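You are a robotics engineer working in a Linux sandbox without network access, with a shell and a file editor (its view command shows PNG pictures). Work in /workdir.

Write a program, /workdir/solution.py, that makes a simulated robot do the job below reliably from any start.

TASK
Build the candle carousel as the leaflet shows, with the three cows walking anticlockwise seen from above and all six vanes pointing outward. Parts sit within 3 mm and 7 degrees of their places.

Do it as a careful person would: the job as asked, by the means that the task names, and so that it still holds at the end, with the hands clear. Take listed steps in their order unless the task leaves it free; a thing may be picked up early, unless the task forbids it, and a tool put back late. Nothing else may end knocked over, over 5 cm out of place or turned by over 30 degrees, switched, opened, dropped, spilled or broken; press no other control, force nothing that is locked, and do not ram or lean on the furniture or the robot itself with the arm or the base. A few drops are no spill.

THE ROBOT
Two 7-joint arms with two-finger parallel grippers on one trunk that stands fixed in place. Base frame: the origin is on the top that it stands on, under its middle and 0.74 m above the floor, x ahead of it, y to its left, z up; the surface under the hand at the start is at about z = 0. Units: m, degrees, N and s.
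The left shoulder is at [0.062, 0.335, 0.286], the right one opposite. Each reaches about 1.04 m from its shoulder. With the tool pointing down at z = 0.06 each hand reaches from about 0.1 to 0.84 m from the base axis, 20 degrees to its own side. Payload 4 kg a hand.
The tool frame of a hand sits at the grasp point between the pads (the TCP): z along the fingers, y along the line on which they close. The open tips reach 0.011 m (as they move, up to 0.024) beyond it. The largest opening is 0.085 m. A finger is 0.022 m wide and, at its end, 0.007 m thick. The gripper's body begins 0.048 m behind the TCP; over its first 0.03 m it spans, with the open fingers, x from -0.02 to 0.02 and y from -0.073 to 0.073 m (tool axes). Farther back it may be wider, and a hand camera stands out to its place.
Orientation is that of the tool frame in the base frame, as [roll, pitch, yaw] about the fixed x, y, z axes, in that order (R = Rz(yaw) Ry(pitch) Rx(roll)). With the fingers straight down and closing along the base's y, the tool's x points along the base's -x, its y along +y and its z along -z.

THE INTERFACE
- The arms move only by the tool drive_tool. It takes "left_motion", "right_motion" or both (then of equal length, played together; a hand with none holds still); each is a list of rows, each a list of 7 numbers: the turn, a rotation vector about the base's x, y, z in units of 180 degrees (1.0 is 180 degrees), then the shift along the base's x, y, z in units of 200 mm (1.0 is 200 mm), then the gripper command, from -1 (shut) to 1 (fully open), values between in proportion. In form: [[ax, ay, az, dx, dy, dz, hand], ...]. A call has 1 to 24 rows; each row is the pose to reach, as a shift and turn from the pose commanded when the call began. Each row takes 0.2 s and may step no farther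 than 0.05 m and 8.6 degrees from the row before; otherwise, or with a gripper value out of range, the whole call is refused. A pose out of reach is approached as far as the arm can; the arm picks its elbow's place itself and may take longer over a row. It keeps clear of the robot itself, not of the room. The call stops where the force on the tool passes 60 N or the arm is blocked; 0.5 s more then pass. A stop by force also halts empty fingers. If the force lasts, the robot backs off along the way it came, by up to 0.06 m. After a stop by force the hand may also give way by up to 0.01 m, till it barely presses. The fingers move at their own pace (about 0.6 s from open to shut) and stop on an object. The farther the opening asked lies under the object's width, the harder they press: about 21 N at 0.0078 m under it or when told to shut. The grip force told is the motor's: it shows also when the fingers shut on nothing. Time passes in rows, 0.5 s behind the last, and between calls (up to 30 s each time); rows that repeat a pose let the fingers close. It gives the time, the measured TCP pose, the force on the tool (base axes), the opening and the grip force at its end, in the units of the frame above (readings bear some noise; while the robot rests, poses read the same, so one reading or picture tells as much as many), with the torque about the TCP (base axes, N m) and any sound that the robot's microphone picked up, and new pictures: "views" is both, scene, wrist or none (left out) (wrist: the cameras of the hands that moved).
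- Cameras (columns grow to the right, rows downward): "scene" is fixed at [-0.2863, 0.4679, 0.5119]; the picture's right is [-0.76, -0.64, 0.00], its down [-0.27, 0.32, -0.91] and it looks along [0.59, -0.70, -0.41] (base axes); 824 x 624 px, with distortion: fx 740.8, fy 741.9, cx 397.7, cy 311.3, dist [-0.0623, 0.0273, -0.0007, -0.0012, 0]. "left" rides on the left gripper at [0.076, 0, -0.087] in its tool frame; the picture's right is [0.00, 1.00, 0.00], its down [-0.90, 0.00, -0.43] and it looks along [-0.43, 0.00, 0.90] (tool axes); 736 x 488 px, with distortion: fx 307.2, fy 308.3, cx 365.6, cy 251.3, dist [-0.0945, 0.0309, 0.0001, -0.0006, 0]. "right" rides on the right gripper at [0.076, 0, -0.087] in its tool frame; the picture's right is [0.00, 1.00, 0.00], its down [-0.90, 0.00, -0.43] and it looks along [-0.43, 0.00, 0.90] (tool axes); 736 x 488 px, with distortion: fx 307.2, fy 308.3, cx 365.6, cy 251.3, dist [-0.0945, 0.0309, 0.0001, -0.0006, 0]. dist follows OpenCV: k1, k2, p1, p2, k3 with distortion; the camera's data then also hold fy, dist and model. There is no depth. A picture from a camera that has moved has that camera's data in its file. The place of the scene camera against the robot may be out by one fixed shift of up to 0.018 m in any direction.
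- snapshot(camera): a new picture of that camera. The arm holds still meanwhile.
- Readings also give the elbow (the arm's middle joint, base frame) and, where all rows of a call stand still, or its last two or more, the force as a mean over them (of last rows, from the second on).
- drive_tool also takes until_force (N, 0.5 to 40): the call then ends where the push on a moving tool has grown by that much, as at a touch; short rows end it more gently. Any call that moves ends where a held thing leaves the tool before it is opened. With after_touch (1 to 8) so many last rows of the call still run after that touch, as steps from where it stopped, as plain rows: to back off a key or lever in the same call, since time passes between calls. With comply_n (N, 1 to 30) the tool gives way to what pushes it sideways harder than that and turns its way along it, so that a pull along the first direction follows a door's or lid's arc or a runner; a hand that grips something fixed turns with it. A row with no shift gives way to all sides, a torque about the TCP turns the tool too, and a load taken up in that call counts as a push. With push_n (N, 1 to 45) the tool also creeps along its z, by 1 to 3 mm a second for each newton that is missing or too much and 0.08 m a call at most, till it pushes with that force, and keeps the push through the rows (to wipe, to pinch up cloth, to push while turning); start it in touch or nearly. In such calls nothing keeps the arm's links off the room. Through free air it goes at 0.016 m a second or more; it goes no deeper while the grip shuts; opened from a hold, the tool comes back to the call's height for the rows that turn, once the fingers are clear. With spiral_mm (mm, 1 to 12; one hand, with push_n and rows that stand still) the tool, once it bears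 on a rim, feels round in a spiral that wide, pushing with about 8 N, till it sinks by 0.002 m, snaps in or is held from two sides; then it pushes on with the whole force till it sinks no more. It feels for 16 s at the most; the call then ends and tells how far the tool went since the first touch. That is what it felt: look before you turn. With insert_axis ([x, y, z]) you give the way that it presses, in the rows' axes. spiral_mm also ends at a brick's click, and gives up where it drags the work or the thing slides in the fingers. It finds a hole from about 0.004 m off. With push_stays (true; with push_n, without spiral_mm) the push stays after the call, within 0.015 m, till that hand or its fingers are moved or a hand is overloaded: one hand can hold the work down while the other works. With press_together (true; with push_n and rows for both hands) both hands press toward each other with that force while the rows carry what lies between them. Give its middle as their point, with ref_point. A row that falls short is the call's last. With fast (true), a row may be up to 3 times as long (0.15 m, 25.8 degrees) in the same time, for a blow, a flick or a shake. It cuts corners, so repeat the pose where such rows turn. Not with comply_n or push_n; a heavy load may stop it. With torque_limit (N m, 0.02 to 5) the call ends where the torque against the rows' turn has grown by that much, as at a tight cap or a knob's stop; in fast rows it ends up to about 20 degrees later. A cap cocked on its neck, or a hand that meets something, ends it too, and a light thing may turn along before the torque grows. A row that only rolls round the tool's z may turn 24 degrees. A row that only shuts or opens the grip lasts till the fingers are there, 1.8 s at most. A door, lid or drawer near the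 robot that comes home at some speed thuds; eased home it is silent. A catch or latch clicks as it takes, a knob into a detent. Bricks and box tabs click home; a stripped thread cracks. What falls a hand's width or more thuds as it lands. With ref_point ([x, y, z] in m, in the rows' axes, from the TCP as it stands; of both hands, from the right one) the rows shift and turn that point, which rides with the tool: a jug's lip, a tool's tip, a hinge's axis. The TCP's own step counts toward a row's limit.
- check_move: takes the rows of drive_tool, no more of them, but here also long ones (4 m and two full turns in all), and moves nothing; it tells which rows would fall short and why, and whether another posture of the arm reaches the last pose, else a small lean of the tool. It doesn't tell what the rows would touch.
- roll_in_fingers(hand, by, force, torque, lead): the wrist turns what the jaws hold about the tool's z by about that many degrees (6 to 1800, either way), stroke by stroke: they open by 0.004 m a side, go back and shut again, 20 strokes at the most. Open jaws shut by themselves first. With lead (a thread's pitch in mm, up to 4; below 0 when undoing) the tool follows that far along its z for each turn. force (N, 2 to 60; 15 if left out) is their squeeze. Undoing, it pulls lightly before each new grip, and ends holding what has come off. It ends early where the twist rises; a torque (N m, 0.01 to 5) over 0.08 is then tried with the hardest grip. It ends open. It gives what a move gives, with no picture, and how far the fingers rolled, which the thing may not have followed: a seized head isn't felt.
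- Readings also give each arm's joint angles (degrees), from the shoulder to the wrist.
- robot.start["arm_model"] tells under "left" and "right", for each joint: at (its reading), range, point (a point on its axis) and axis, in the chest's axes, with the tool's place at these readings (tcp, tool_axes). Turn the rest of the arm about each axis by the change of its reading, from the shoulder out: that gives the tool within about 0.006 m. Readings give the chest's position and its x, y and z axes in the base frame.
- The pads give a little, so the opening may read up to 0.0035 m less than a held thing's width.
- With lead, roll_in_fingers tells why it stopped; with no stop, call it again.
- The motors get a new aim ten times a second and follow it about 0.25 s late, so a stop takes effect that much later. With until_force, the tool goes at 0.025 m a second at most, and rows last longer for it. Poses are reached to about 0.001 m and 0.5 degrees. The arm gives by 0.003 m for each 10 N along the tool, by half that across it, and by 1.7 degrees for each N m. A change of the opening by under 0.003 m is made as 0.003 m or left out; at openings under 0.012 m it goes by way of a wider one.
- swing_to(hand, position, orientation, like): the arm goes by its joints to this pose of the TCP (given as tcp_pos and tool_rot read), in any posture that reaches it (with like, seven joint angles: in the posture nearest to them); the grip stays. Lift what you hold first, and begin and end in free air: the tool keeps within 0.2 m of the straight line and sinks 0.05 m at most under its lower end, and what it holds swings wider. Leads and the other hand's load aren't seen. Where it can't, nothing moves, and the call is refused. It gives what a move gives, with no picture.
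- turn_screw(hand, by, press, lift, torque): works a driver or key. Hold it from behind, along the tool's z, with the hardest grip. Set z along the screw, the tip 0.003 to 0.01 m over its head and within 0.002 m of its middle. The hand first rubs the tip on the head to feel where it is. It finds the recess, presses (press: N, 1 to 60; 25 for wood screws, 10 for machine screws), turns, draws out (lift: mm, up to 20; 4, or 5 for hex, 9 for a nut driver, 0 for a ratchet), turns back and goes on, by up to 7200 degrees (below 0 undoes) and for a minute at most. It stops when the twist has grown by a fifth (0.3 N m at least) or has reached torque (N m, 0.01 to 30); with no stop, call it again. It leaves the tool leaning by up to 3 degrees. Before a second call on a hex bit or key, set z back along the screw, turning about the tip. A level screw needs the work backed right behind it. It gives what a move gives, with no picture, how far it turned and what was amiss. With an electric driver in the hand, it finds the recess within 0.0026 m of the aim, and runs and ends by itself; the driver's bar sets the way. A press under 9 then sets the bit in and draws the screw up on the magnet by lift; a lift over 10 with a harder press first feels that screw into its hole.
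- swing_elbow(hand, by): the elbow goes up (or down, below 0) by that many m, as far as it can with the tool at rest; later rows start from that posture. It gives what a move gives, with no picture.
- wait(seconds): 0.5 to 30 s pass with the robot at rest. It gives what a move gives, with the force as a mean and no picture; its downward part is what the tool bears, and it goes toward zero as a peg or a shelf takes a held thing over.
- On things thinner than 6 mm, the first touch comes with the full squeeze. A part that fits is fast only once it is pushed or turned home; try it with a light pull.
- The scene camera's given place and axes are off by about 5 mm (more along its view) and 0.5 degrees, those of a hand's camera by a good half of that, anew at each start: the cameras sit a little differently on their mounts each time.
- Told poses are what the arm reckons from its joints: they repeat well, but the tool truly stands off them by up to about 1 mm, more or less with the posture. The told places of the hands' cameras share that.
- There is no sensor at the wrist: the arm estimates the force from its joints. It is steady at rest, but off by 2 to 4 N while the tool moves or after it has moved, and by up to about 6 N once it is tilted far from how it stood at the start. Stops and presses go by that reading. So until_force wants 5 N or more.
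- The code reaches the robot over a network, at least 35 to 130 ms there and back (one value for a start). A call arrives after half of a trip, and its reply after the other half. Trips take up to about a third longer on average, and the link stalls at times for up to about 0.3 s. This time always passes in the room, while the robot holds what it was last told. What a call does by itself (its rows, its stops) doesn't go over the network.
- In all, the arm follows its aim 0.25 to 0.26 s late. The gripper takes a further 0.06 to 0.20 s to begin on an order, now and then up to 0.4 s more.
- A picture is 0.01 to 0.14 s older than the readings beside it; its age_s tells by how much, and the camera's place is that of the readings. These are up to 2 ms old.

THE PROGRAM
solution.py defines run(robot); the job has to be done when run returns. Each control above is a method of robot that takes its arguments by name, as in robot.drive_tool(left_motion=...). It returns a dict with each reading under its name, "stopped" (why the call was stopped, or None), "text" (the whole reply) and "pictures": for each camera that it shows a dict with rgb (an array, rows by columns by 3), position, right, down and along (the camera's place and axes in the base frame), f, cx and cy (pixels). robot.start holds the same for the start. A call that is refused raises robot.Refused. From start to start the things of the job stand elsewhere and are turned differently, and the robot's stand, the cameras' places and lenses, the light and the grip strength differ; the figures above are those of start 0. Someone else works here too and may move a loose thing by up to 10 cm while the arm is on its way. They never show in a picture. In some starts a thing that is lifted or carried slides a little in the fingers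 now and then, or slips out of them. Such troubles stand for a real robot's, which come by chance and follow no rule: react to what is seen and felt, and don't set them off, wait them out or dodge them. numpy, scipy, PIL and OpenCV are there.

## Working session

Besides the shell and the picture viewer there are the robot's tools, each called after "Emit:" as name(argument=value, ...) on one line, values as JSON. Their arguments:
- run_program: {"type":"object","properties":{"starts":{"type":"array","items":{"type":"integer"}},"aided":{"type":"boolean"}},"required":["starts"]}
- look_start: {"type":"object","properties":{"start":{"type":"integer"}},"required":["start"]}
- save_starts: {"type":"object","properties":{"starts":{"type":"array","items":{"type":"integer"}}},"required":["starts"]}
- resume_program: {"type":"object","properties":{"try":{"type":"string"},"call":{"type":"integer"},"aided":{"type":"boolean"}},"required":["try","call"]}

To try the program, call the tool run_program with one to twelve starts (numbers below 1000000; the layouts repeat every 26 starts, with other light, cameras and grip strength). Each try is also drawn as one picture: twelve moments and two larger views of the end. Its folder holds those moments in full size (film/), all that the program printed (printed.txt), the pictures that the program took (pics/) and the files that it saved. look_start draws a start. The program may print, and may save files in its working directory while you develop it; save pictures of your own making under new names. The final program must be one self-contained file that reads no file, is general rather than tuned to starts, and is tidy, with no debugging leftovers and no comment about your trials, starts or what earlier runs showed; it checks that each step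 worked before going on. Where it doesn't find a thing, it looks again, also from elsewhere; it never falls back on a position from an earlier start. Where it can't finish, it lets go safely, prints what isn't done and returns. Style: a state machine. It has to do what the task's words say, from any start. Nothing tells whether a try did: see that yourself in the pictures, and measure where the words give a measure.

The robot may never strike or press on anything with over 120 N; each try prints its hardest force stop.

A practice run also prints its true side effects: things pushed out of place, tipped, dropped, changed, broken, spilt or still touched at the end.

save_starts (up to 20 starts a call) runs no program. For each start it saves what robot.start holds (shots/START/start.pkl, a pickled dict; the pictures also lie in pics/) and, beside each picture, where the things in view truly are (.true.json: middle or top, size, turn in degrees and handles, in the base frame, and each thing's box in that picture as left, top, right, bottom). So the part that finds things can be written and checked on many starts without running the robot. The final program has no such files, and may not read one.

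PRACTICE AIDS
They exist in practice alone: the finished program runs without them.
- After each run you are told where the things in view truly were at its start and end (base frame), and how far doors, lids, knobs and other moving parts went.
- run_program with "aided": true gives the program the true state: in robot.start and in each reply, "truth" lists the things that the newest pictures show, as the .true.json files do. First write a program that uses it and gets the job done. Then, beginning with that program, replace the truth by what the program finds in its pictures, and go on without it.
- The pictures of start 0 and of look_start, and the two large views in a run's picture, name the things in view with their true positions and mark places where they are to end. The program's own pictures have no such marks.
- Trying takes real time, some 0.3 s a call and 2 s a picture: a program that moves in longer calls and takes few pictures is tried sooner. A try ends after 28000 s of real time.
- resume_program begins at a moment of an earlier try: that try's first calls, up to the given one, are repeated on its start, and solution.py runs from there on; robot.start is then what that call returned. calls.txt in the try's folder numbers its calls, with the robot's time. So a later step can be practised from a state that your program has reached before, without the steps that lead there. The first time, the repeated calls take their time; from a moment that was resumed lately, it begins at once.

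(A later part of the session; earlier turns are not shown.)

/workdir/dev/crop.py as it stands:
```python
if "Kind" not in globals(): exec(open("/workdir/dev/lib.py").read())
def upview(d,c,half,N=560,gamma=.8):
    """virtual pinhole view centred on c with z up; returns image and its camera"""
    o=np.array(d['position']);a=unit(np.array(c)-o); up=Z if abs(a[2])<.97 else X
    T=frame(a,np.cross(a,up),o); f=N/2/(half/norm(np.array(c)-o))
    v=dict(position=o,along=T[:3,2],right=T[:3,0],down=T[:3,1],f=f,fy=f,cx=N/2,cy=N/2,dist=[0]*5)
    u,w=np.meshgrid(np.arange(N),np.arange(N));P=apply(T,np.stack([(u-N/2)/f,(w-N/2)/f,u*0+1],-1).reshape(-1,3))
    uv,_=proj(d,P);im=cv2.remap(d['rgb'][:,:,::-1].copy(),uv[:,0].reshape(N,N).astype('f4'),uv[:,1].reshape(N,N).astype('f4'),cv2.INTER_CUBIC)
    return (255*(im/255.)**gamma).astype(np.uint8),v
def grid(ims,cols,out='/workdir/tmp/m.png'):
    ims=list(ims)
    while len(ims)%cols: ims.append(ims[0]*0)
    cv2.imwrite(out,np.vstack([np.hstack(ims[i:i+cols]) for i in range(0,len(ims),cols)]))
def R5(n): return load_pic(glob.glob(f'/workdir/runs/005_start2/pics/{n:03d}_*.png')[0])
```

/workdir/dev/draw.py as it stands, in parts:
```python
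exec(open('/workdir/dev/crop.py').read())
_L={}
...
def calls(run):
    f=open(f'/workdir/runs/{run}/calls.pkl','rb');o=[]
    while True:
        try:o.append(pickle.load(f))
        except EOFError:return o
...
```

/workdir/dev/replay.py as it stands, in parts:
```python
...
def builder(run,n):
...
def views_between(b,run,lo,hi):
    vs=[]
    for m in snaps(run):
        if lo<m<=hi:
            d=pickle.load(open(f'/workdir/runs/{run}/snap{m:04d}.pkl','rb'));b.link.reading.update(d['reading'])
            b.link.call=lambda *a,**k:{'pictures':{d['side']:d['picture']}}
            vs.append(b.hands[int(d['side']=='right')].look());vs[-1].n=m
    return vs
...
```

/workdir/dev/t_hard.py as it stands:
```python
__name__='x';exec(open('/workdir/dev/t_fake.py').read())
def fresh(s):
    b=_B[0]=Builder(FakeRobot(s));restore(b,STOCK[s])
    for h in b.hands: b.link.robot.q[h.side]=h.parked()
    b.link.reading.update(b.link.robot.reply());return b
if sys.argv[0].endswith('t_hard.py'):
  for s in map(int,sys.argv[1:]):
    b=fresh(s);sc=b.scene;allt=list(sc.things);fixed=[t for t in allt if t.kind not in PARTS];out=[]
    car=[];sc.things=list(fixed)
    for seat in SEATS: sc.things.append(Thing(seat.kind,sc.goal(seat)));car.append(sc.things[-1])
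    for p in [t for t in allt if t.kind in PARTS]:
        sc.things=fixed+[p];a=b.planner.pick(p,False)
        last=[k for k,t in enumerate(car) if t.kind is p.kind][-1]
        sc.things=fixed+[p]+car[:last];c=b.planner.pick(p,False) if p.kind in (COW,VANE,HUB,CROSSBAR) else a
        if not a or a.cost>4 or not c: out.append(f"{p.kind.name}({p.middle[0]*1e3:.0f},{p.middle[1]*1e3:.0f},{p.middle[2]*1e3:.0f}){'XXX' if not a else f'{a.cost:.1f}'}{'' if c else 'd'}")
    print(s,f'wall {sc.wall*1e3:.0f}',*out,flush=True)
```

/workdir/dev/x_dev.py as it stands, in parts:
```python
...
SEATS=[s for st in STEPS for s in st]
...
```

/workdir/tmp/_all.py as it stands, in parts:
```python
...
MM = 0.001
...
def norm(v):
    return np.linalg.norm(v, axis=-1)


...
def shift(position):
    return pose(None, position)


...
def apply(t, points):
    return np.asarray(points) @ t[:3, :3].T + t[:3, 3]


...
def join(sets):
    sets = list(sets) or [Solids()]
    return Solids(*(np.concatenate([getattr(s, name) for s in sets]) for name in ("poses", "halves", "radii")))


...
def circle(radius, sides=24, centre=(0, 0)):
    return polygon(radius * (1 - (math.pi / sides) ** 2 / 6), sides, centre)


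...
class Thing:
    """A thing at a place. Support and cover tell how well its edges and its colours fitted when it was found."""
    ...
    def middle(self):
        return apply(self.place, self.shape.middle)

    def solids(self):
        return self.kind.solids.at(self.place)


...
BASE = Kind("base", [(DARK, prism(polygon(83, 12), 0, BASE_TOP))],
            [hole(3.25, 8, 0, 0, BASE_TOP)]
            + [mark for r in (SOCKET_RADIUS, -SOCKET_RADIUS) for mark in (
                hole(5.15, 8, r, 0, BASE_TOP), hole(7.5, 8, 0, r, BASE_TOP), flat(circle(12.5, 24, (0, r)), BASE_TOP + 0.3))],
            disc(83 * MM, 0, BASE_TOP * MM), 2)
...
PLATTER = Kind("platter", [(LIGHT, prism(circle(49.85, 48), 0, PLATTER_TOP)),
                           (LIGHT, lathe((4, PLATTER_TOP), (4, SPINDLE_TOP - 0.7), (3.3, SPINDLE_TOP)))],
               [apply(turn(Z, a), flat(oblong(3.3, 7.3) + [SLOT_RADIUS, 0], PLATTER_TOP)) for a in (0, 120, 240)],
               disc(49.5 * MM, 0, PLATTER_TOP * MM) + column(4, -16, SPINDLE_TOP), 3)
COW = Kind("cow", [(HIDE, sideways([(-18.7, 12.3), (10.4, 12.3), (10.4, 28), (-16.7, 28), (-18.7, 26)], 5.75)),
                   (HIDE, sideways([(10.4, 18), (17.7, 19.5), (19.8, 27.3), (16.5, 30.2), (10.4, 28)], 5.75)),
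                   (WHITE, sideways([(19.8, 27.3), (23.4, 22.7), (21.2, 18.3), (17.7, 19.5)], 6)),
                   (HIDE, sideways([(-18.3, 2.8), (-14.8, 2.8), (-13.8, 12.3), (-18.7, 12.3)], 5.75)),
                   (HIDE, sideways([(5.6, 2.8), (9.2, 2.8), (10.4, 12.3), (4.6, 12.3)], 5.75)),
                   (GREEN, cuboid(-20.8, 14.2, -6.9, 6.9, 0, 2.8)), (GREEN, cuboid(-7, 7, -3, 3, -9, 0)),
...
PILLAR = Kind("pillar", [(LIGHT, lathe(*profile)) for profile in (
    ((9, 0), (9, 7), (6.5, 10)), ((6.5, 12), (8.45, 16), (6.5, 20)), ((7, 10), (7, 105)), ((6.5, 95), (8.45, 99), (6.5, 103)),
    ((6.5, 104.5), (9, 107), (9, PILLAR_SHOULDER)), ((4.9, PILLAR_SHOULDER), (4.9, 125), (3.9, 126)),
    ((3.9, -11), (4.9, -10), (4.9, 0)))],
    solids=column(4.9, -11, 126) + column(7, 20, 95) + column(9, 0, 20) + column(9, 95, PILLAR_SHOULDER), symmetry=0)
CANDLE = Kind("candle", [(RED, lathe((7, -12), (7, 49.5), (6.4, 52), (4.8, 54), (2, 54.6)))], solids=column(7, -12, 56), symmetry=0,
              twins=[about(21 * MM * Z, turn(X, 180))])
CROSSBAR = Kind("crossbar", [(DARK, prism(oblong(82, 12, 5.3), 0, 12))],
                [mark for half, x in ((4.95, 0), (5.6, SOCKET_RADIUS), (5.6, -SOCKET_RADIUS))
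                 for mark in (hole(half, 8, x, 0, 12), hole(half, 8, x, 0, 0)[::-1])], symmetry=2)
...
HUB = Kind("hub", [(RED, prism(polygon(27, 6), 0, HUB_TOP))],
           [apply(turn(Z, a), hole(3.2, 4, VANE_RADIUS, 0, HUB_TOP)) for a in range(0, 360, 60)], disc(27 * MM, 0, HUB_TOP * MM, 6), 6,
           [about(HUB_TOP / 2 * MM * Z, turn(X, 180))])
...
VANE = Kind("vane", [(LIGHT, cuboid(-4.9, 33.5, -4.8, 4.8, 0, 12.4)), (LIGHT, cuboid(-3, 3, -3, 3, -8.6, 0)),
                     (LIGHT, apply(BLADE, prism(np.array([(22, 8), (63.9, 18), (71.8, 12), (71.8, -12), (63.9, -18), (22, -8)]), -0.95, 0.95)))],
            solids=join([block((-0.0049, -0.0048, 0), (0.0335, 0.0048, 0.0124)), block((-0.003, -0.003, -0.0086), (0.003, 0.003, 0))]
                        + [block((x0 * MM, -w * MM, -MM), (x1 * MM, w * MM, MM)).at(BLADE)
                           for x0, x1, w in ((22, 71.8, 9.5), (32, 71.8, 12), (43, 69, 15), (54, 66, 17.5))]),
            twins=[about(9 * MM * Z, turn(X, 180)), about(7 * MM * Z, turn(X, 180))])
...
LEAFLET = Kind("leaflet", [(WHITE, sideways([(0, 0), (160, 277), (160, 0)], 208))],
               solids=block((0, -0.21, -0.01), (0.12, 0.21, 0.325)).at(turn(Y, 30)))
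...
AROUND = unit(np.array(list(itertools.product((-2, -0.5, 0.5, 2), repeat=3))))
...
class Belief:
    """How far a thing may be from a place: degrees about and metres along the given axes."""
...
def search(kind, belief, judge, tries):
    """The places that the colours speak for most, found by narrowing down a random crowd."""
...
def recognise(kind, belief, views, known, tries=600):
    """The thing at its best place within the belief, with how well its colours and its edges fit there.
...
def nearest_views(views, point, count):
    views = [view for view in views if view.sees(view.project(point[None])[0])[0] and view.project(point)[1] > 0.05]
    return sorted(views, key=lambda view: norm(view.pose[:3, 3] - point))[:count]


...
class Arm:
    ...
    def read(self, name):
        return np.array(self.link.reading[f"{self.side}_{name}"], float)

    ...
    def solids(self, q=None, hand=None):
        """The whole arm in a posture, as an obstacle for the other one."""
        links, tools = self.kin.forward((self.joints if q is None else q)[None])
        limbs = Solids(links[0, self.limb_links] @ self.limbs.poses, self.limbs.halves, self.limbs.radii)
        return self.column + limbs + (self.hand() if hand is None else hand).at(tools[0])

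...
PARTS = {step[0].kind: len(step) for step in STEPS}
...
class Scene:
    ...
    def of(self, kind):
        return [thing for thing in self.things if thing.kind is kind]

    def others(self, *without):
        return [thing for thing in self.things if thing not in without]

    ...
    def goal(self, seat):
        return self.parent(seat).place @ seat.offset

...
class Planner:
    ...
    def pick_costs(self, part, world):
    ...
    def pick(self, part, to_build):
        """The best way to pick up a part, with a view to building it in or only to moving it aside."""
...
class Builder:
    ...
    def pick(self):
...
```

View /workdir/tmp/m.png

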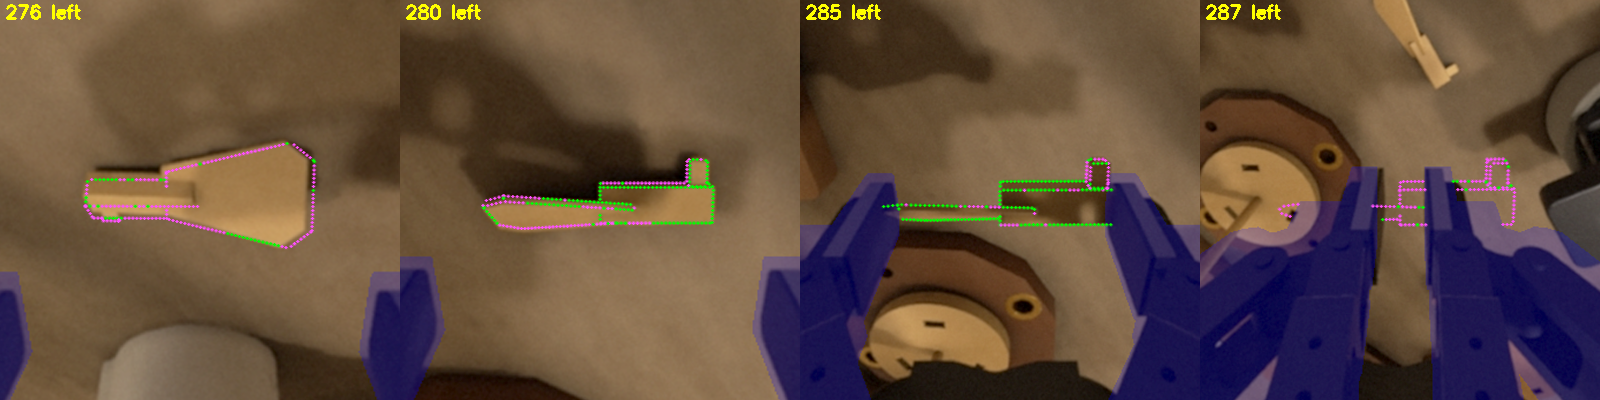

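```bash
cd /workdir && cat src/j_grasps.py; sed -n 60,99p src/d_parts.py
```

```text
# ------------------------------------------------------------------ ways to hold a part

STAND_OFF = 0.05
ROUND = range(0, 360, 15)


def patch(x, y, z):
    """Points spread over a face or line; each coordinate is a number or a range in millimetres."""
    spans = [np.linspace(*span, 5) if np.ndim(span) else [span] for span in (x, y, z)]
    return MM * np.array(list(itertools.product(*spans)), float)


def pinch(one, other, closing, back, pitches=ROUND, turns=(0,), final=False, cost=0.0, depths=(-2, 0.5, 3, 6, 10), sides=(-9, -5, 0, 5, 9)):
    """Grasps in which the pads close along an axis on two faces. The hand stands toward back, pitched about
    that axis; the point between the faces lies so many millimetres deep and aside on the pads."""
    middle, width = (one.mean(0) + other.mean(0)) / 2, round(abs((one.mean(0) - other.mean(0)) @ closing), 4)
    tip, grasps = tip_reach(width), []
    for pitch, sign, depth, side in itertools.product(pitches, (1, -1), depths, sides):
        z = -apply(turn(closing, pitch), back)
        tool = frame(z, sign * np.cross(closing, z), middle) @ shift((side * MM, 0, depth * MM - tip))
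        held = min(np.minimum(tip - seen[:, 2], 0.011 - np.abs(seen[:, 0])).max() for seen in (apply(inverse(tool), face) for face in (one, other)))
        if held > 2.4 * MM:
            grasps += [(turn(Z, degrees) @ tool, width, cost + 200 * max(0.007 - held, 0) + 0.03 * abs(side), final) for degrees in turns]
    return grasps


def across(axis, half, x, y, z):
    """Two faces that lie so far to either side of a patch."""
    return patch(x, y, z) + half * MM * axis, patch(x, y, z) - half * MM * axis, axis


def root_edges(degrees):
    """The two long edges of a vane's root that the pads meet when they close at this roll, and the direction of the hand."""
    closing = apply(turn(X, degrees), Y)
    corner = np.sign(closing) * [0, 4.8, 6.2]
    return *(patch((1, 19), sign * corner[1], 6.2 + sign * corner[2]) for sign in (1, -1)), closing, np.cross(X, closing)


HALF, SLOPES = range(0, 180, 15), (-135, -120, -90, -60, -45, 45, 60, 90, 120, 135)
FAMILIES = {
    PLATTER: [pinch(*across(Y, 4, 0, 0, (106, 130)), Z, [0], HALF, True, 0, [18], [0]),
              pinch(*across(Y, 4, 0, 0, (90, 120)), Z, [-60, -40, -20, 20, 40, 60], HALF[::2], True, 0.5, [5, 12], [0]),
              pinch(*across(Y, 4, 0, 0, (40, 60)), Z, [-90, -60, 60, 90], HALF[::2], False, 1, [8], [0])],
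    COW: [pinch(patch(23.4, (-4, 4), 22.7), patch(-18.7, (-4, 4), (19, 24)), X, Z, final=True),
          pinch(*across(Y, 6, (-14, 6), 0, (15, 25)), Z, final=True, cost=0.2, depths=(3, 8, 12), sides=(-5, 0, 5)),
          pinch(patch(14.2, (-5, 5), 1.4), patch(-20.8, (-5, 5), 1.4), X, Z, cost=0.6, sides=(-7, 0, 7)),
          pinch(*across(Y, 6.9, (-14, 8), 0, 1.4), -Z, range(-60, 61, 15), cost=0.8, depths=(3, 6), sides=[0]),
          pinch(patch((-5, 5), (-2, 2), 28), patch((-5, 5), (-2, 2), -9), Z, Y, cost=0.8, depths=(3, 6), sides=[0])],
    PILLAR: [pinch(*across(Y, 9, 0, 0, (98, 112)), Z, range(-20, 21, 10), HALF, True, 0, [10], [0]),
             pinch(*across(Y, 7, 0, 0, (45, 70)), Z, SLOPES, HALF[::2], True, 0.5, (0.5, 4, 8), (-5, 0, 5))],
    CANDLE: [pinch(*across(Y, 7, 0, 0, (28, 48)), Z, range(-30, 31, 15), HALF, True, 0, [12], [0]),
             pinch(*across(Y, 7, 0, 0, (22, 46)), Z, SLOPES, HALF[::2], True, 0.5, (0.5, 4, 8), (-5, 0, 5))],
    CROSSBAR: [pinch(*across(Y, 12, (x - 9, x + 9), 0, (2, 10)), Z, final=True, cost=abs(x) / 60, depths=(0.5, 3.5), sides=[0])
               for x in (-40, -20, 0, 20, 40)]
    + [pinch(*across(Z, 6, (x - 9, x + 9), (-9, 9), 6), Y, cost=1, depths=(-2, 6), sides=[0]) for x in (-30, 30)],
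    HUB: [pinch(*across(X, 27, 0, (-9, 9), (3, 22)), Z, turns=(0, 60, 120), final=True, depths=(-2, 2, 7), sides=(-5, 0, 5)),
          pinch(*across(Z, 12.5, (-20, 20), (-20, 20), 12.5), X, ROUND[::2], cost=1, depths=(-10, 0), sides=[0])],
    VANE: [pinch(*across(Y, 4.8, (-3, 19), 0, (1.5, 11)), Z, final=True, depths=(0.5, 3, 5), sides=(-6, -3, 0, 3, 6)),
           pinch(apply(BLADE, patch(71.8, (-9, 9), 0)), patch(-4.9, (-3.5, 3.5), (2, 11)), X, Z, cost=0.3),
           pinch(patch((-2, 2), (-2, 2), 12.4), patch((-2, 2), (-2, 2), -8.6), Z, Y, cost=0.6, depths=(2, 4), sides=(-5, 0, 5)),
           pinch(*across(Z, 6.2, (8, 24), (-4, 4), 6.2), Y, cost=0.6, depths=(0.5, 3), sides=(-2, 0)),
           pinch(*across(X, 3, 0, (-2, 2), (-7.5, -2)), Z, cost=1, depths=(0.5, 3), sides=(-8, -4, 0, 4, 8)),
           pinch(*(apply(BLADE, patch((46, 64), (-12, 12), z)) for z in (1, -1)), BLADE[:3, 2], BLADE[:3, 1],
                 cost=0.8, depths=(-6, 0, 6), sides=[0]),
           pinch(*across(Y, 4.8, (16, 32), 0, (1, 5)), -Z, range(-45, 46, 15), cost=1, depths=(1, 2.5), sides=(-4, 0, 4))]
    + [pinch(*root_edges(roll), [side + pitch for side in (0, 180) for pitch in range(-45, 46, 15)],
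             cost=1.2 if roll == 52 else 1.8, depths=(3, 5, 7), sides=(-8, -4, 0, 4, 8)) for roll in (18, 35, 52, 72, 110, 128, 155)]}


class Grasps:
    """Ways to hold a part: tool poses in its frame, the widths held and opened to, and which can build it in."""

    def __init__(self, *columns):
        self.columns = self.tools, self.widths, self.openings, self.costs, self.final = [np.asarray(column) for column in columns]

    def __getitem__(self, chosen):
        return Grasps(*(column[np.atleast_1d(chosen)] for column in self.columns))

    def __len__(self):
        return len(self.costs)

    def __add__(self, other):
        return Grasps(*map(np.concatenate, zip(self.columns, other.columns)))

    def best(self, costs, each, most=1000):
        """The indices of the cheapest grasps, with only so many from each direction."""
        ways = np.column_stack([self.tools[:, :3, 1:3].reshape(-1, 6).round(2), 10 * self.widths]) + 0.0
        ways, counts, chosen = np.unique(ways, axis=0, return_inverse=True)[1].ravel(), collections.Counter(), []
        for i in np.argsort(costs, kind="stable")[:np.isfinite(costs).sum()]:
            counts[ways[i]] += 1
            if counts[ways[i]] <= each:
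                chosen.append(i)
        return np.array(chosen[:most], int)

    def gaps(self, place, world, openings, steps):
        """The least gap of the hand to the world, at these steps along the tool."""
        gaps = np.full(len(self), 0.012)
        for opening, step in itertools.product(np.unique(openings), steps):
            which = np.flatnonzero((openings == opening) & (gaps > -0.002))
            gaps[which] = np.minimum(gaps[which], clearance(hand_solids(opening), place @ self.tools[which] @ shift(step * Z), world, 0.012))
        return gaps

    def room(self, place, world):
        """The least gap of the hand while it comes, shuts and lifts, or the other way round."""
        return np.min([self.gaps(place, world, self.openings, [0, -0.02, -STAND_OFF]), self.gaps(place, world, self.widths, [0]),
                       self.gaps(shift(0.025 * Z) @ place, world, self.widths, [0])], 0)

    def strain(self, place, world, most_lean=70):
        """What speaks against holding a part so at a place: nearness to other things, and lean."""
        lean = np.degrees(np.arccos(np.clip(-(place @ self.tools)[:, 2, 2], -1, 1)))
        strain, good = np.full(len(self), np.inf), lean < most_lean
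        gaps = self[good].room(place, world)
        strain[good] = np.where(gaps > 0.8 * MM, 0.002 / np.maximum(gaps, 0.5 * MM) + (lean[good] / 50) ** 2, np.inf)
        return strain

    def building(self, kind, place, world):
        """The strain of building a part in at a place, and more as far as it is hidden there from the hand's camera."""
        strain, marks = self.strain(place, world, 55), apply(shift(0.012 * Z) @ place, kind.shape.patches[0][::6])
        hiding = Hulls.around(world.only(norm(world.poses[:, :3, 3] - place[:3, 3]) < 0.16))
        for i in np.flatnonzero(np.isfinite(strain)):
            strain[i] += 3 * hiding.hide(marks, apply(shift(0.012 * Z) @ place @ self.tools[i], CAMERA[:3, 3]), MM).mean()
        return strain

    def passing(self, takers):
        """What speaks against passing the part from each of these grasps to each of the takers."""
        strain = np.full((len(self), len(takers)), np.inf)
        for i, (tool, opening) in enumerate(zip(self.tools, self.openings)):
            apart = np.degrees(np.arccos(np.clip(takers.tools[:, :3, 2] @ tool[:3, 2], -1, 1)))
            good = np.flatnonzero(apart > 65)
            giver = join([hand_solids(self.widths[i]), hand_solids(opening), finger_solids(opening).at(shift(-0.02 * Z))]).at(tool)
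            gaps = np.minimum(takers[good].gaps(np.eye(4), giver, takers.openings[good], [0, -0.02, -STAND_OFF]),
                              takers[good].gaps(np.eye(4), giver, takers.widths[good], [0]))
            strain[i, good] = np.where(gaps > 3.5 * MM, 0.008 / np.maximum(gaps, MM) + ((apart[good] - 100) / 80) ** 2, np.inf)
        return strain


@functools.cache
def grasps_of(kind):
    grasps = Grasps(*zip(*[(tool, width, min(width + 2 * spare, OPEN), cost + extra, final)
                           for family in FAMILIES[kind] for tool, width, cost, final in family
                           for spare, extra in ((0.007, 0), (0.003, 0.5), (0.002, 1.2))[:2 + (kind is VANE)] if not extra or width < 0.075]))
    return grasps[(grasps.gaps(np.eye(4), kind.solids, grasps.widths + 1.7 * MM, [0]) > 0)
                  & (grasps.gaps(np.eye(4), kind.solids, grasps.openings, [0.003, -0.015, -0.03]) > MM)]
                   (WHITE, spot(-9.7, 20.8, 5.2, 3.9)), (WHITE, spot(2.3, 18.5, 3.8, 3.4))],
           twins=[about(-2 * MM * X, turn(Z, 180))])

PILLAR_SHOULDER = 115
PILLAR = Kind("pillar", [(LIGHT, lathe(*profile)) for profile in (
    ((9, 0), (9, 7), (6.5, 10)), ((6.5, 12), (8.45, 16), (6.5, 20)), ((7, 10), (7, 105)), ((6.5, 95), (8.45, 99), (6.5, 103)),
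    ((6.5, 104.5), (9, 107), (9, PILLAR_SHOULDER)), ((4.9, PILLAR_SHOULDER), (4.9, 125), (3.9, 126)),
    ((3.9, -11), (4.9, -10), (4.9, 0)))],
    solids=column(4.9, -11, 126) + column(7, 20, 95) + column(9, 0, 20) + column(9, 95, PILLAR_SHOULDER), symmetry=0)

CANDLE = Kind("candle", [(RED, lathe((7, -12), (7, 49.5), (6.4, 52), (4.8, 54), (2, 54.6)))], solids=column(7, -12, 56), symmetry=0,
              twins=[about(21 * MM * Z, turn(X, 180))])

CROSSBAR = Kind("crossbar", [(DARK, prism(oblong(82, 12, 5.3), 0, 12))],
                [mark for half, x in ((4.95, 0), (5.6, SOCKET_RADIUS), (5.6, -SOCKET_RADIUS))
                 for mark in (hole(half, 8, x, 0, 12), hole(half, 8, x, 0, 0)[::-1])], symmetry=2)

HUB_TOP, VANE_RADIUS = 25, 19
HUB = Kind("hub", [(RED, prism(polygon(27, 6), 0, HUB_TOP))],
           [apply(turn(Z, a), hole(3.2, 4, VANE_RADIUS, 0, HUB_TOP)) for a in range(0, 360, 60)], disc(27 * MM, 0, HUB_TOP * MM, 6), 6,
           [about(HUB_TOP / 2 * MM * Z, turn(X, 180))])

BLADE = shift((0, 0, 10.2 * MM)) @ turn(X, 28)
VANE = Kind("vane", [(LIGHT, cuboid(-4.9, 33.5, -4.8, 4.8, 0, 12.4)), (LIGHT, cuboid(-3, 3, -3, 3, -8.6, 0)),
                     (LIGHT, apply(BLADE, prism(np.array([(22, 8), (63.9, 18), (71.8, 12), (71.8, -12), (63.9, -18), (22, -8)]), -0.95, 0.95)))],
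            solids=join([block((-0.0049, -0.0048, 0), (0.0335, 0.0048, 0.0124)), block((-0.003, -0.003, -0.0086), (0.003, 0.003, 0))]
                        + [block((x0 * MM, -w * MM, -MM), (x1 * MM, w * MM, MM)).at(BLADE)
                           for x0, x1, w in ((22, 71.8, 9.5), (32, 71.8, 12), (43, 69, 15), (54, 66, 17.5))]),
            twins=[about(9 * MM * Z, turn(X, 180)), about(7 * MM * Z, turn(X, 180))])

TRAY_TOP = 23.7
RACK = Kind("vane rack", [(BROWN, prism(oblong(32, 178, 6.5), 0, TRAY_TOP))], symmetry=2)
CANDLE_TRAY = Kind("candle tray", [(BROWN, prism(oblong(62.6, 60, 6.5), 0, TRAY_TOP))], symmetry=2)
PILLAR_TRAY = Kind("pillar tray", [(BROWN, prism(oblong(50, 23, 6.5), 0, TRAY_TOP))], symmetry=2)
STAND = Kind("platter stand", [(BROWN, prism(oblong(35, 35, 6.5), 0, TRAY_TOP))], [hole(3.25, 8, 0, 0, TRAY_TOP)], symmetry=4)
FRAME = Kind("lantern frame", [(BROWN, apply(turn(Z, a), cuboid(24, 56.5, -56.5, 24, 0, 11.8))) for a in range(0, 360, 90)], symmetry=4)
PANE_RACK = Kind("pane rack", [(BROWN, prism(oblong(100, 45, 6.5), 0, 27))], symmetry=2, solids=join([
    block((-0.1, -0.045, 0), (0.1, 0.045, 0.027)), block((-0.085, -0.04, 0), (0.085, 0.05, 0.135)), block((-0.2, 0.05, 0), (0.2, 0.5, 0.2))]))
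LEAFLET = Kind("leaflet", [(WHITE, sideways([(0, 0), (160, 277), (160, 0)], 208))],
               solids=block((0, -0.21, -0.01), (0.12, 0.21, 0.325)).at(turn(Y, 30)))
```

```bash
cd /workdir && cat src/b_solids.py | sed -n 60,133p; cat > dev/plan.py <<'EOF'
def plan_view(sc,c,half,N=520,extra=()):
    im=np.full((N,N,3),235,'u1');k=N/2/half
    px=lambda p:np.rint(np.stack([N/2-(p[:,1]-c[1])*k,N/2-(p[:,0]-c[0])*k],1)).astype(np.int32)
    cv2.line(im,*map(tuple,px(np.array([[-1,sc.wall],[1,sc.wall]])).tolist()),(0,0,0),2)
    for y in(.335,-.335): cv2.circle(im,tuple(px(np.array([[.062,y]]))[0].tolist()),int(.055*k),(90,90,90),2)
    items=[(apply(t.place,p),t.kind) for t in sc.things for p in t.shape.pieces]
    for p,kind in sorted(items,key=lambda i:i[0][:,2].max()):
        col={VANE:(60,190,230),COW:(40,120,40),CANDLE:(40,40,200),HUB:(40,40,200),PLATTER:(130,210,230),PILLAR:(130,210,230),CROSSBAR:(30,40,70),LEAFLET:(255,255,255)}.get(kind,(90,130,170))
        h=cv2.convexHull(px(p));cv2.fillConvexPoly(im,h,col);cv2.polylines(im,[h],True,(0,0,0),1)
    for s,col in extra:
        for T,h,r in zip(s.poses,s.halves,s.radii):
            cv2.polylines(im,[cv2.convexHull(px(apply(T,np.sign(AROUND)*h+r*AROUND)))],True,col,1)
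    return im
EOF
cat > tmp/t1.py <<'EOF'
import sys
sys.argv=['x'];exec(open('/workdir/dev/t_hard.py').read());exec(open('/workdir/dev/crop.py').read());exec(open('/workdir/dev/plan.py').read())
ims=[]
for s,c in ((4,(.2,-.37)),(8,(.36,.03)),(16,(.37,-.11)),(10,(.3,-.05)),(24,(.3,-.05)),(1,(.3,-.05))):
    b=fresh(s);im=plan_view(b.scene,c,.15 if s in(4,8,16) else .45);cv2.putText(im,str(s),(5,25),0,.9,(0,0,255),2);ims.append(im)
    if s in(4,8,16):
        p=min(b.scene.of(VANE),key=lambda t:norm(t.middle[:2]-c));print(s,b.scene.wall,p.place)
grid(ims,3)
EOF
export OPENBLAS_NUM_THREADS=1; timeout 560 python3 tmp/t1.py
```

```text
    sides = r.transpose(0, 2, 1)
    crossed = np.cross(np.eye(3)[None, :, None], sides[:, None]).reshape(-1, 9, 3)
    axes = np.concatenate([np.broadcast_to(np.eye(3), sides.shape), sides, crossed, (on_b - on_a)[:, None]], 1)
    length = norm(axes)
    gaps = np.abs(axes @ d[..., None]) - np.abs(axes) @ half_a[..., None] - np.abs(axes @ r) @ half_b[..., None]
    return np.where(length > 1e-6, gaps[..., 0] / np.maximum(length, 1e-6), -1.0).max(1)


def gaps_of(poses, solids, world, cap):
    """For n placings of all the solids (n, solids, 4, 4), the least gap to the world, up to cap."""
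    least = np.full(len(poses), float(cap))
    if not len(world) or not len(poses):
        return least
    size = (np.abs(poses[..., :3, :3]) @ solids.halves[..., None])[..., 0] + solids.radii[:, None] + cap
    world_size = (np.abs(world.poses[:, :3, :3]) @ world.halves[..., None])[..., 0] + world.radii[:, None]
    low, high = poses[..., :3, 3] - size, poses[..., :3, 3] + size
    world_low, world_high = world.poses[:, :3, 3] - world_size, world.poses[:, :3, 3] + world_size
    g, w = np.nonzero(((low.min(0)[:, None] < world_high) & (high.max(0)[:, None] > world_low)).all(2))
    n, k = np.nonzero(((low[:, g] < world_high[w]) & (high[:, g] > world_low[w])).all(2))
    for i in range(0, len(n), 20000):
        a, b, c = n[i:i + 20000], g[k[i:i + 20000]], w[k[i:i + 20000]]
        gaps = pair_gaps(poses[a, b], solids.halves[b], world.poses[c], world.halves[c])
        np.minimum.at(least, a, gaps - solids.radii[b] - world.radii[c])
    return least


def clearance(solids, places, world, cap=0.02):
    """The least gap between the world and the solids at each of these places, up to cap."""
    places = np.reshape(places, (-1, 4, 4))
    return gaps_of(places[:, None] @ solids.poses, solids, world, cap)


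OPEN = 0.085
CAMERA = shift((0.076, 0, -0.087)) @ turn(Y, -25.55) @ turn(Z, 90)


def tip_reach(opening):
    """How far the finger tips stand beyond the TCP; they swing on links as they open."""
    return math.sqrt(0.0575 ** 2 - (opening / 2 - 0.0057) ** 2) - 0.033


def pad_solids(opening):
    h, tip = opening / 2, tip_reach(opening)
    pad = block((-0.011, h, tip - 0.0375), (0.011, h + 0.0075, tip))
    return pad + pad.at(turn(Z, 180))


def finger_solids(opening):
    h, tip = opening / 2, tip_reach(opening)
    crank = (0, 0.055 + 0.17 * h, -0.064 - 0.55 * h)
    finger = join([block((-0.0195, h + 0.001, tip - 0.058), (0.0195, h + 0.016, tip - 0.0375)),
                   rod((0, h + 0.009, tip - 0.042), (0, h + 0.026, tip - 0.051), 0.006, (0.009, 0.001)),
                   rod((0, h + 0.026, tip - 0.051), crank, 0.007, (0.012, 0.001)),
                   rod((0, 0.013, -0.078), (0, h + 0.008, tip - 0.048), 0.006, (0.014, 0.0)),
                   rod((0, 0.03, -0.084), crank, 0.008, (0.008, 0.001))])
    return pad_solids(opening) + finger + finger.at(turn(Z, 180))


PALM = join([rod((0, 0, -0.108), (0, 0, -0.27), 0.043),
             block((-0.02, -0.036, -0.1), (0.02, 0.036, -0.066), 0.003),
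             block((-0.047, -0.018, -0.124), (-0.03, 0.018, -0.082), 0.002),
             block((-0.013, -0.013, -0.027), (0.013, 0.013, 0.0), 0.002).at(CAMERA),
             rod((0.03, 0, -0.124), (0.075, 0, -0.102), 0.008),
             block((0.03, -0.036, -0.158), (0.062, 0.036, -0.152), 0.011)])


@functools.lru_cache(256)
def hand_solids(opening):
    return finger_solids(opening) + PALM


TABLE = block((-1, -2, -0.2), (2, 2, 0))
TRUNK = join([disc(0.052, 0, 0.085, 8), block((-0.125, -0.027, 0.08), (0.078, 0.027, 0.118)),
              rod((0, 0, 0.1), (-0.2, 0, 0.72), 0.028), rod((-0.2, 0, 0.72), (-0.1, 0, 0.86), 0.08)])
4 -0.4969999999999999 [[ 0.9   0.2   0.38  0.18]
 [-0.41  0.67  0.62 -0.44]
 [-0.13 -0.72  0.68  0.01]
 [ 0.    0.    0.    1.  ]]
8 -0.43999999999999984 [[-0.39  0.65  0.66  0.38]
 [-0.91 -0.18 -0.36  0.09]
 [-0.12 -0.74  0.66  0.01]
 [ 0.    0.    0.    1.  ]]
16 -0.44299999999999984 [[ 0.84 -0.38 -0.39  0.36]
 [ 0.52  0.76  0.39 -0.14]
 [ 0.15 -0.53  0.83  0.01]
 [ 0.    0.    0.    1.  ]]
```

View /workdir/tmp/m.png

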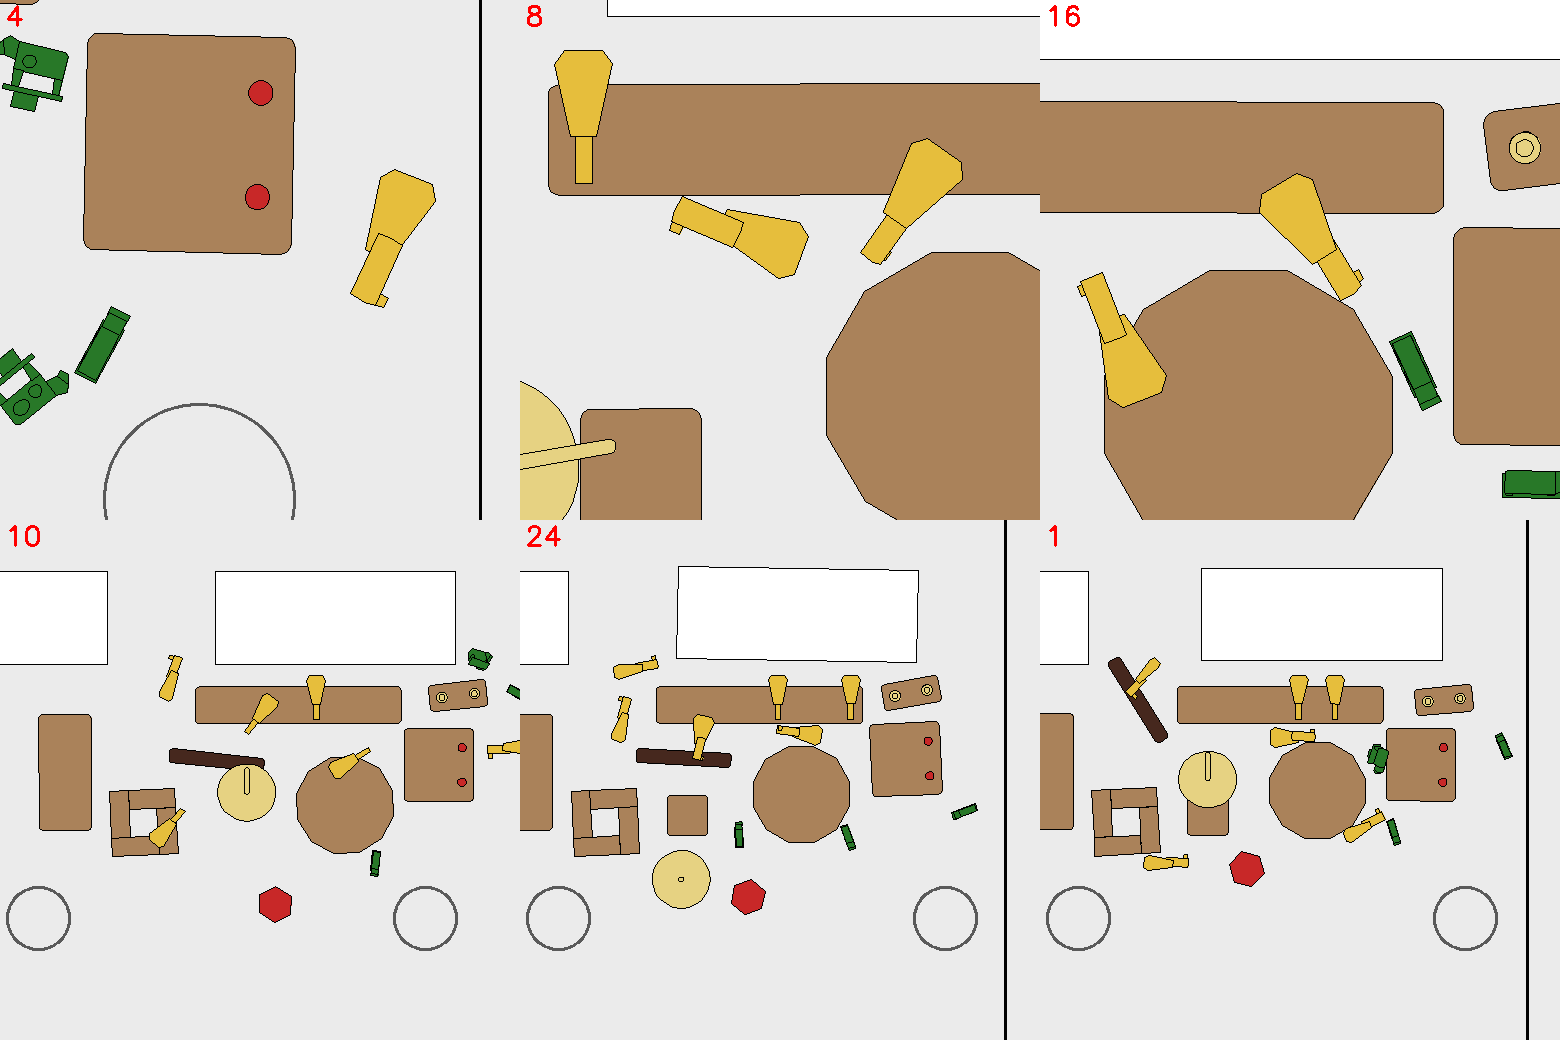

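```bash
cd /workdir && cp -r src tmp/src_bak3 && cat > tmp/t1.py <<'EOF'
import sys
args=sys.argv[1:];sys.argv=['x'];exec(open('/workdir/dev/t_hard.py').read())
for s in map(int,args):
    b=fresh(s);sc=b.scene;allt=list(sc.things);fixed=[t for t in allt if t.kind not in PARTS];out=[]
    car=[];sc.things=list(fixed)
    for seat in SEATS: sc.things.append(Thing(seat.kind,sc.goal(seat)));car.append(sc.things[-1])
    c0=sc.of(BASE)[0].middle
    for p in [t for t in allt if t.kind in (COW,VANE,HUB,CROSSBAR,PILLAR,CANDLE)]:
        d=norm((p.middle-c0)[:2])
        if d>.2 or d<.075: continue
        last=[k for k,t in enumerate(car) if t.kind is p.kind][-1]
        r=[]
        for things in (fixed+[p],fixed+[p]+car[:last+1]):
            sc.things=things;a=b.planner.pick(p,False);r+=[b.planner.pick_costs(p,sc.solids(p)).min(),a.cost if a else np.inf]
        if r[3]>r[1]+.4 or r[2]>r[0]+.4 or r[3]>3.5: out.append(f"{p.kind.name[:3]}{d*1e3:.0f}[{r[0]:.1f}/{r[1]:.1f}>{r[2]:.1f}/{r[3]:.1f}]")
    print(s,*out,flush=True)
EOF
export OPENBLAS_NUM_THREADS=1; (timeout 560 python3 tmp/t1.py $(seq 0 12) > tmp/o1.txt 2>&1 &) ; timeout 560 python3 tmp/t1.py $(seq 13 25) > tmp/o2.txt 2>&1; sleep 5; cat tmp/o1.txt tmp/o2.txt
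```

```text
0 van112[1.0/1.2>1.5/1.8]
1 van104[1.9/2.1>inf/inf] van99[2.0/2.2>2.8/inf]
2 van112[2.0/2.2>inf/inf]
3 van112[2.0/2.2>inf/inf]
4 van120[1.9/2.2>inf/inf]
5 van132[0.9/1.1>1.3/1.6]
6 van105[1.5/1.8>2.6/2.9]
7
8 van163[inf/inf>inf/inf]
9 van78[0.6/0.9>1.6/1.9] van103[2.7/2.9>inf/inf]
10
13 van97[0.9/1.3>2.0/inf]
14
15 van128[1.0/1.3>1.6/2.0] van94[1.2/1.4>2.7/3.3]
16 van88[0.9/1.1>2.2/2.4] van110[inf/inf>inf/inf]
17 van108[2.2/2.5>inf/inf]
18 van88[1.1/1.3>2.5/2.8] van107[1.0/1.2>1.4/1.7]
19 van90[1.3/1.5>2.1/2.4]
20
21 van92[0.9/1.2>1.7/2.0]
22 van128[1.6/1.9>inf/inf]
23 van78[0.6/0.8>1.0/1.2] van192[0.6/1.8>0.6/3.8]
24 van107[4.0/4.3>4.0/4.3]
25 van123[2.0/2.3>inf/inf] van117[2.4/2.7>inf/inf]
```

```bash
cd /workdir && cat > tmp/t2.py <<'EOF'
exec(open('/workdir/dev/replay.py').read())
for n,name,k,r in calls('016_start14'):
    if 228<=n<=233 or 425<=n<=447: print(n,name[:5],r.get('left_gripper_width'),r.get('right_gripper_width'),end=' | ')
print()
for run,lo,hi in (('016_start0',840,893),('016_start1',700,752),('016_start14',581,633)):
    b=builder(run,lo);vs=views_between(b,run,lo,hi);sc=b.scene;print(run)
    for seat in SEATS:
        p=sc.built.get(seat)
        if p is None:
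            if not sc.of(seat.parent) or seat.kind is not VANE: continue
            p=Thing(seat.kind,sc.goal(seat))
        f=recognise(p.kind,Belief(p.place,2,MM,shift(p.middle)),nearest_views(vs,p.middle,8),sc.others(p),0)
        print(f'{p.kind.name}{"" if seat in sc.built else "(open)"} s{f.support:.2f} c{f.cover:.2f};',end=' ')
    print()
EOF
export OPENBLAS_NUM_THREADS=1; timeout 560 python3 tmp/t2.py
```

```text
228 snaps None None | 229 drive 0.02 0.0159 | 230 drive 0.02 0.0159 | 231 drive 0.02 0.0019 | 232 drive 0.02 0.0019 | 233 snaps None None | 425 drive 0.02 0.03 | 426 drive 0.02 0.0163 | 427 drive 0.02 0.0163 | 428 snaps None None | 429 swing 0.02 0.0163 | 430 swing 0.02 0.0163 | 431 swing 0.02 0.0159 | 432 swing 0.02 0.0133 | 433 drive 0.0159 0.0133 | 434 swing 0.0159 0.0133 | 435 swing 0.0159 0.0133 | 436 snaps None None | 437 snaps None None | 438 drive 0.0159 0.0133 | 439 snaps None None | 440 snaps None None | 441 drive 0.0166 0.0133 | 442 drive 0.0048 0.0 | 443 drive 0.0019 0.03 | 444 drive 0.0019 0.03 | 445 snaps None None | 446 swing 0.0019 0.03 | 447 drive 0.0019 0.0241 | 
016_start0
platter s0.81 c-0.06; cow s0.76 c0.33; cow s0.71 c0.05; cow s0.75 c-0.04; pillar s0.76 c0.11; pillar s0.75 c0.02; candle s0.77 c0.16; candle s0.80 c0.44; crossbar s0.77 c-0.09; hub s0.81 c0.41; vane(open) s0.35 c-0.97; vane s0.76 c0.75; vane s0.77 c0.76; vane(open) s0.33 c-0.94; vane s0.82 c0.75; vane(open) s0.63 c-0.04; 
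016_start1
platter s0.84 c0.33; pillar s0.79 c0.21; pillar s0.77 c0.06; candle s0.75 c-0.05; candle s0.77 c0.34; crossbar s0.82 c-0.15; hub s0.78 c0.36; vane s0.74 c0.59; vane s0.77 c0.77; vane s0.81 c0.73; vane s0.78 c0.71; vane(open) s0.29 c-0.99; vane s0.70 c0.69; 
016_start14
platter s0.89 c0.55; hub s0.77 c0.20; vane s0.65 c0.63; vane s0.73 c0.75; vane s0.71 c0.84; vane s0.71 c0.84; vane s0.78 c0.79; vane(open) s0.69 c-0.27; 
```

```bash
cd /workdir && cat > dev/stats.py <<'EOF'
import re,sys,glob,collections,numpy as np
np.set_printoptions(precision=2,suppress=True,linewidth=200)
D=collections.defaultdict(list)
for f in [f for a in sys.argv[1:] for f in glob.glob(f'/workdir/runs/{a}/log.txt')]:
    for l in open(f):
        m=re.search(r'(measure|fine) (\d) (\w+) \((.*?) / (.*?)\) s([\d.]+)/c([-\d.]+)',l)
        if m: D[m[1],m[2],m[3]].append((float(m[6]),float(m[7]),np.linalg.norm(list(map(float,m[4].split()))),np.linalg.norm(list(map(float,m[5].split())))))
        m=re.search(r'sight (\w+) \((.*?) / (.*?)\) s([\d.]+)/c([-\d.]+)',l)
        if m: D['sight','1',m[1]].append((float(m[4]),float(m[5]),np.linalg.norm(list(map(float,m[2].split()))),np.linalg.norm(list(map(float,m[3].split())))))
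for k in sorted(D):
    a=np.array(D[k]);print(f'{" ".join(k):20s}',len(a),'sup',np.percentile(a[:,0],[0,10,50]),'cov',np.percentile(a[:,1],[0,10,50]),'mm',np.percentile(a[:,2],[50,90,100]).round(1),'deg',np.percentile(a[:,3],[50,90,100]).round(1))
EOF
python3 dev/stats.py '016_start0' '016_start1' '016_start14' '016_start7'
```

```text
fine 2 candle        8 sup [0.71 0.72 0.77] cov [0.28 0.28 0.57] mm [0.2 0.4 0.4] deg [0.2 0.6 0.7]
fine 2 cow           11 sup [0.65 0.68 0.74] cov [0.02 0.45 0.51] mm [0.2 0.6 0.6] deg [0.2 0.6 0.8]
fine 2 crossbar      23 sup [0.62 0.64 0.86] cov [0.28 0.28 0.33] mm [0.3 0.5 0.5] deg [0.2 0.8 1.3]
fine 2 hub           10 sup [0.7  0.91 0.95] cov [0.91 0.91 0.91] mm [0.2 0.4 0.5] deg [0.1 0.3 0.3]
fine 2 pillar        12 sup [0.79 0.8  0.82] cov [0.27 0.27 0.6 ] mm [0.3 0.5 0.7] deg [0.1 0.1 0.1]
fine 2 platter       17 sup [0.86 0.86 0.89] cov [0.81 0.81 0.89] mm [0.4 0.5 0.6] deg [0.1 0.2 0.2]
fine 2 vane          35 sup [0.68 0.71 0.81] cov [0.21 0.21 0.47] mm [0.3 0.5 0.7] deg [0.1 0.7 1.1]
measure 1 candle     4 sup [0.76 0.77 0.79] cov [0.32 0.34 0.41] mm [0.6 1.5 1.9] deg [0.9 1.7 2. ]
measure 1 cow        6 sup [0.66 0.7  0.75] cov [0.11 0.17 0.53] mm [0.9 1.5 1.7] deg [1.7 3.9 5.5]
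measure 1 crossbar   5 sup [0.83 0.84 0.87] cov [0.48 0.54 0.67] mm [1.  1.7 1.7] deg [0.8 1.  1.1]
measure 1 hub        3 sup [0.93 0.93 0.94] cov [0.9  0.9  0.92] mm [0.7 0.8 0.8] deg [0.4 0.4 0.4]
measure 1 pillar     4 sup [0.78 0.79 0.81] cov [0.33 0.4  0.56] mm [0.6 0.8 0.9] deg [0.4 0.6 0.6]
measure 1 platter    4 sup [0.81 0.81 0.83] cov [0.8  0.8  0.86] mm [0.9 1.1 1.1] deg [0.2 0.7 0.9]
measure 1 vane       31 sup [0.74 0.76 0.82] cov [0.47 0.53 0.82] mm [1.  2.5 5.8] deg [1.6 3.  5.2]
measure 2 candle     12 sup [0.77 0.78 0.81] cov [-0.12  0.29  0.55] mm [1.3 2.3 2.6] deg [0.6 1.2 1.6]
measure 2 cow        16 sup [0.67 0.72 0.77] cov [-0.23  0.14  0.48] mm [0.9 1.6 2.3] deg [0.8 1.8 4.6]
measure 2 crossbar   12 sup [0.38 0.81 0.87] cov [-0.82  0.28  0.35] mm [0.5 1.1 1.1] deg [0.5 0.9 1.9]
measure 2 hub        10 sup [0.91 0.93 0.95] cov [0.91 0.91 0.92] mm [0.5 1.  1.1] deg [0.2 0.3 0.4]
measure 2 pillar     12 sup [0.79 0.8  0.81] cov [0.07 0.3  0.6 ] mm [0.6 1.  2.2] deg [0.5 0.8 1.1]
measure 2 platter    12 sup [0.86 0.86 0.9 ] cov [0.8  0.81 0.88] mm [0.7 0.8 1. ] deg [0.2 0.4 0.5]
measure 2 vane       61 sup [0.44 0.77 0.83] cov [0.13 0.33 0.59] mm [0.9 2.  3.7] deg [ 0.9  5.6 11.4]
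sight 1 candle       4 sup [0.74 0.74 0.76] cov [0.57 0.57 0.58] mm [0.9 1.4 1.6] deg [1.1 1.7 1.7]
sight 1 cow          5 sup [0.4  0.52 0.74] cov [-0.95 -0.63  0.52] mm [0.9 1.4 1.4] deg [1.  1.5 1.6]
sight 1 crossbar     6 sup [0.38 0.62 0.88] cov [-0.19  0.27  0.72] mm [0.6 1.1 1.4] deg [0.6 1.5 2.3]
sight 1 hub          3 sup [0.85 0.87 0.93] cov [0.87 0.88 0.92] mm [0.7 1.3 1.5] deg [0.3 0.4 0.4]
sight 1 pillar       6 sup [0.4  0.42 0.79] cov [-0.98 -0.92  0.85] mm [1.  1.5 1.5] deg [0.4 0.5 0.5]
sight 1 platter      4 sup [0.86 0.87 0.89] cov [0.94 0.95 0.98] mm [0.7 0.9 0.9] deg [0.2 0.4 0.4]
sight 1 vane         25 sup [0.56 0.77 0.85] cov [0.32 0.88 0.95] mm [ 1.   8.7 21.5] deg [ 1.1 19.5 60.4]
```

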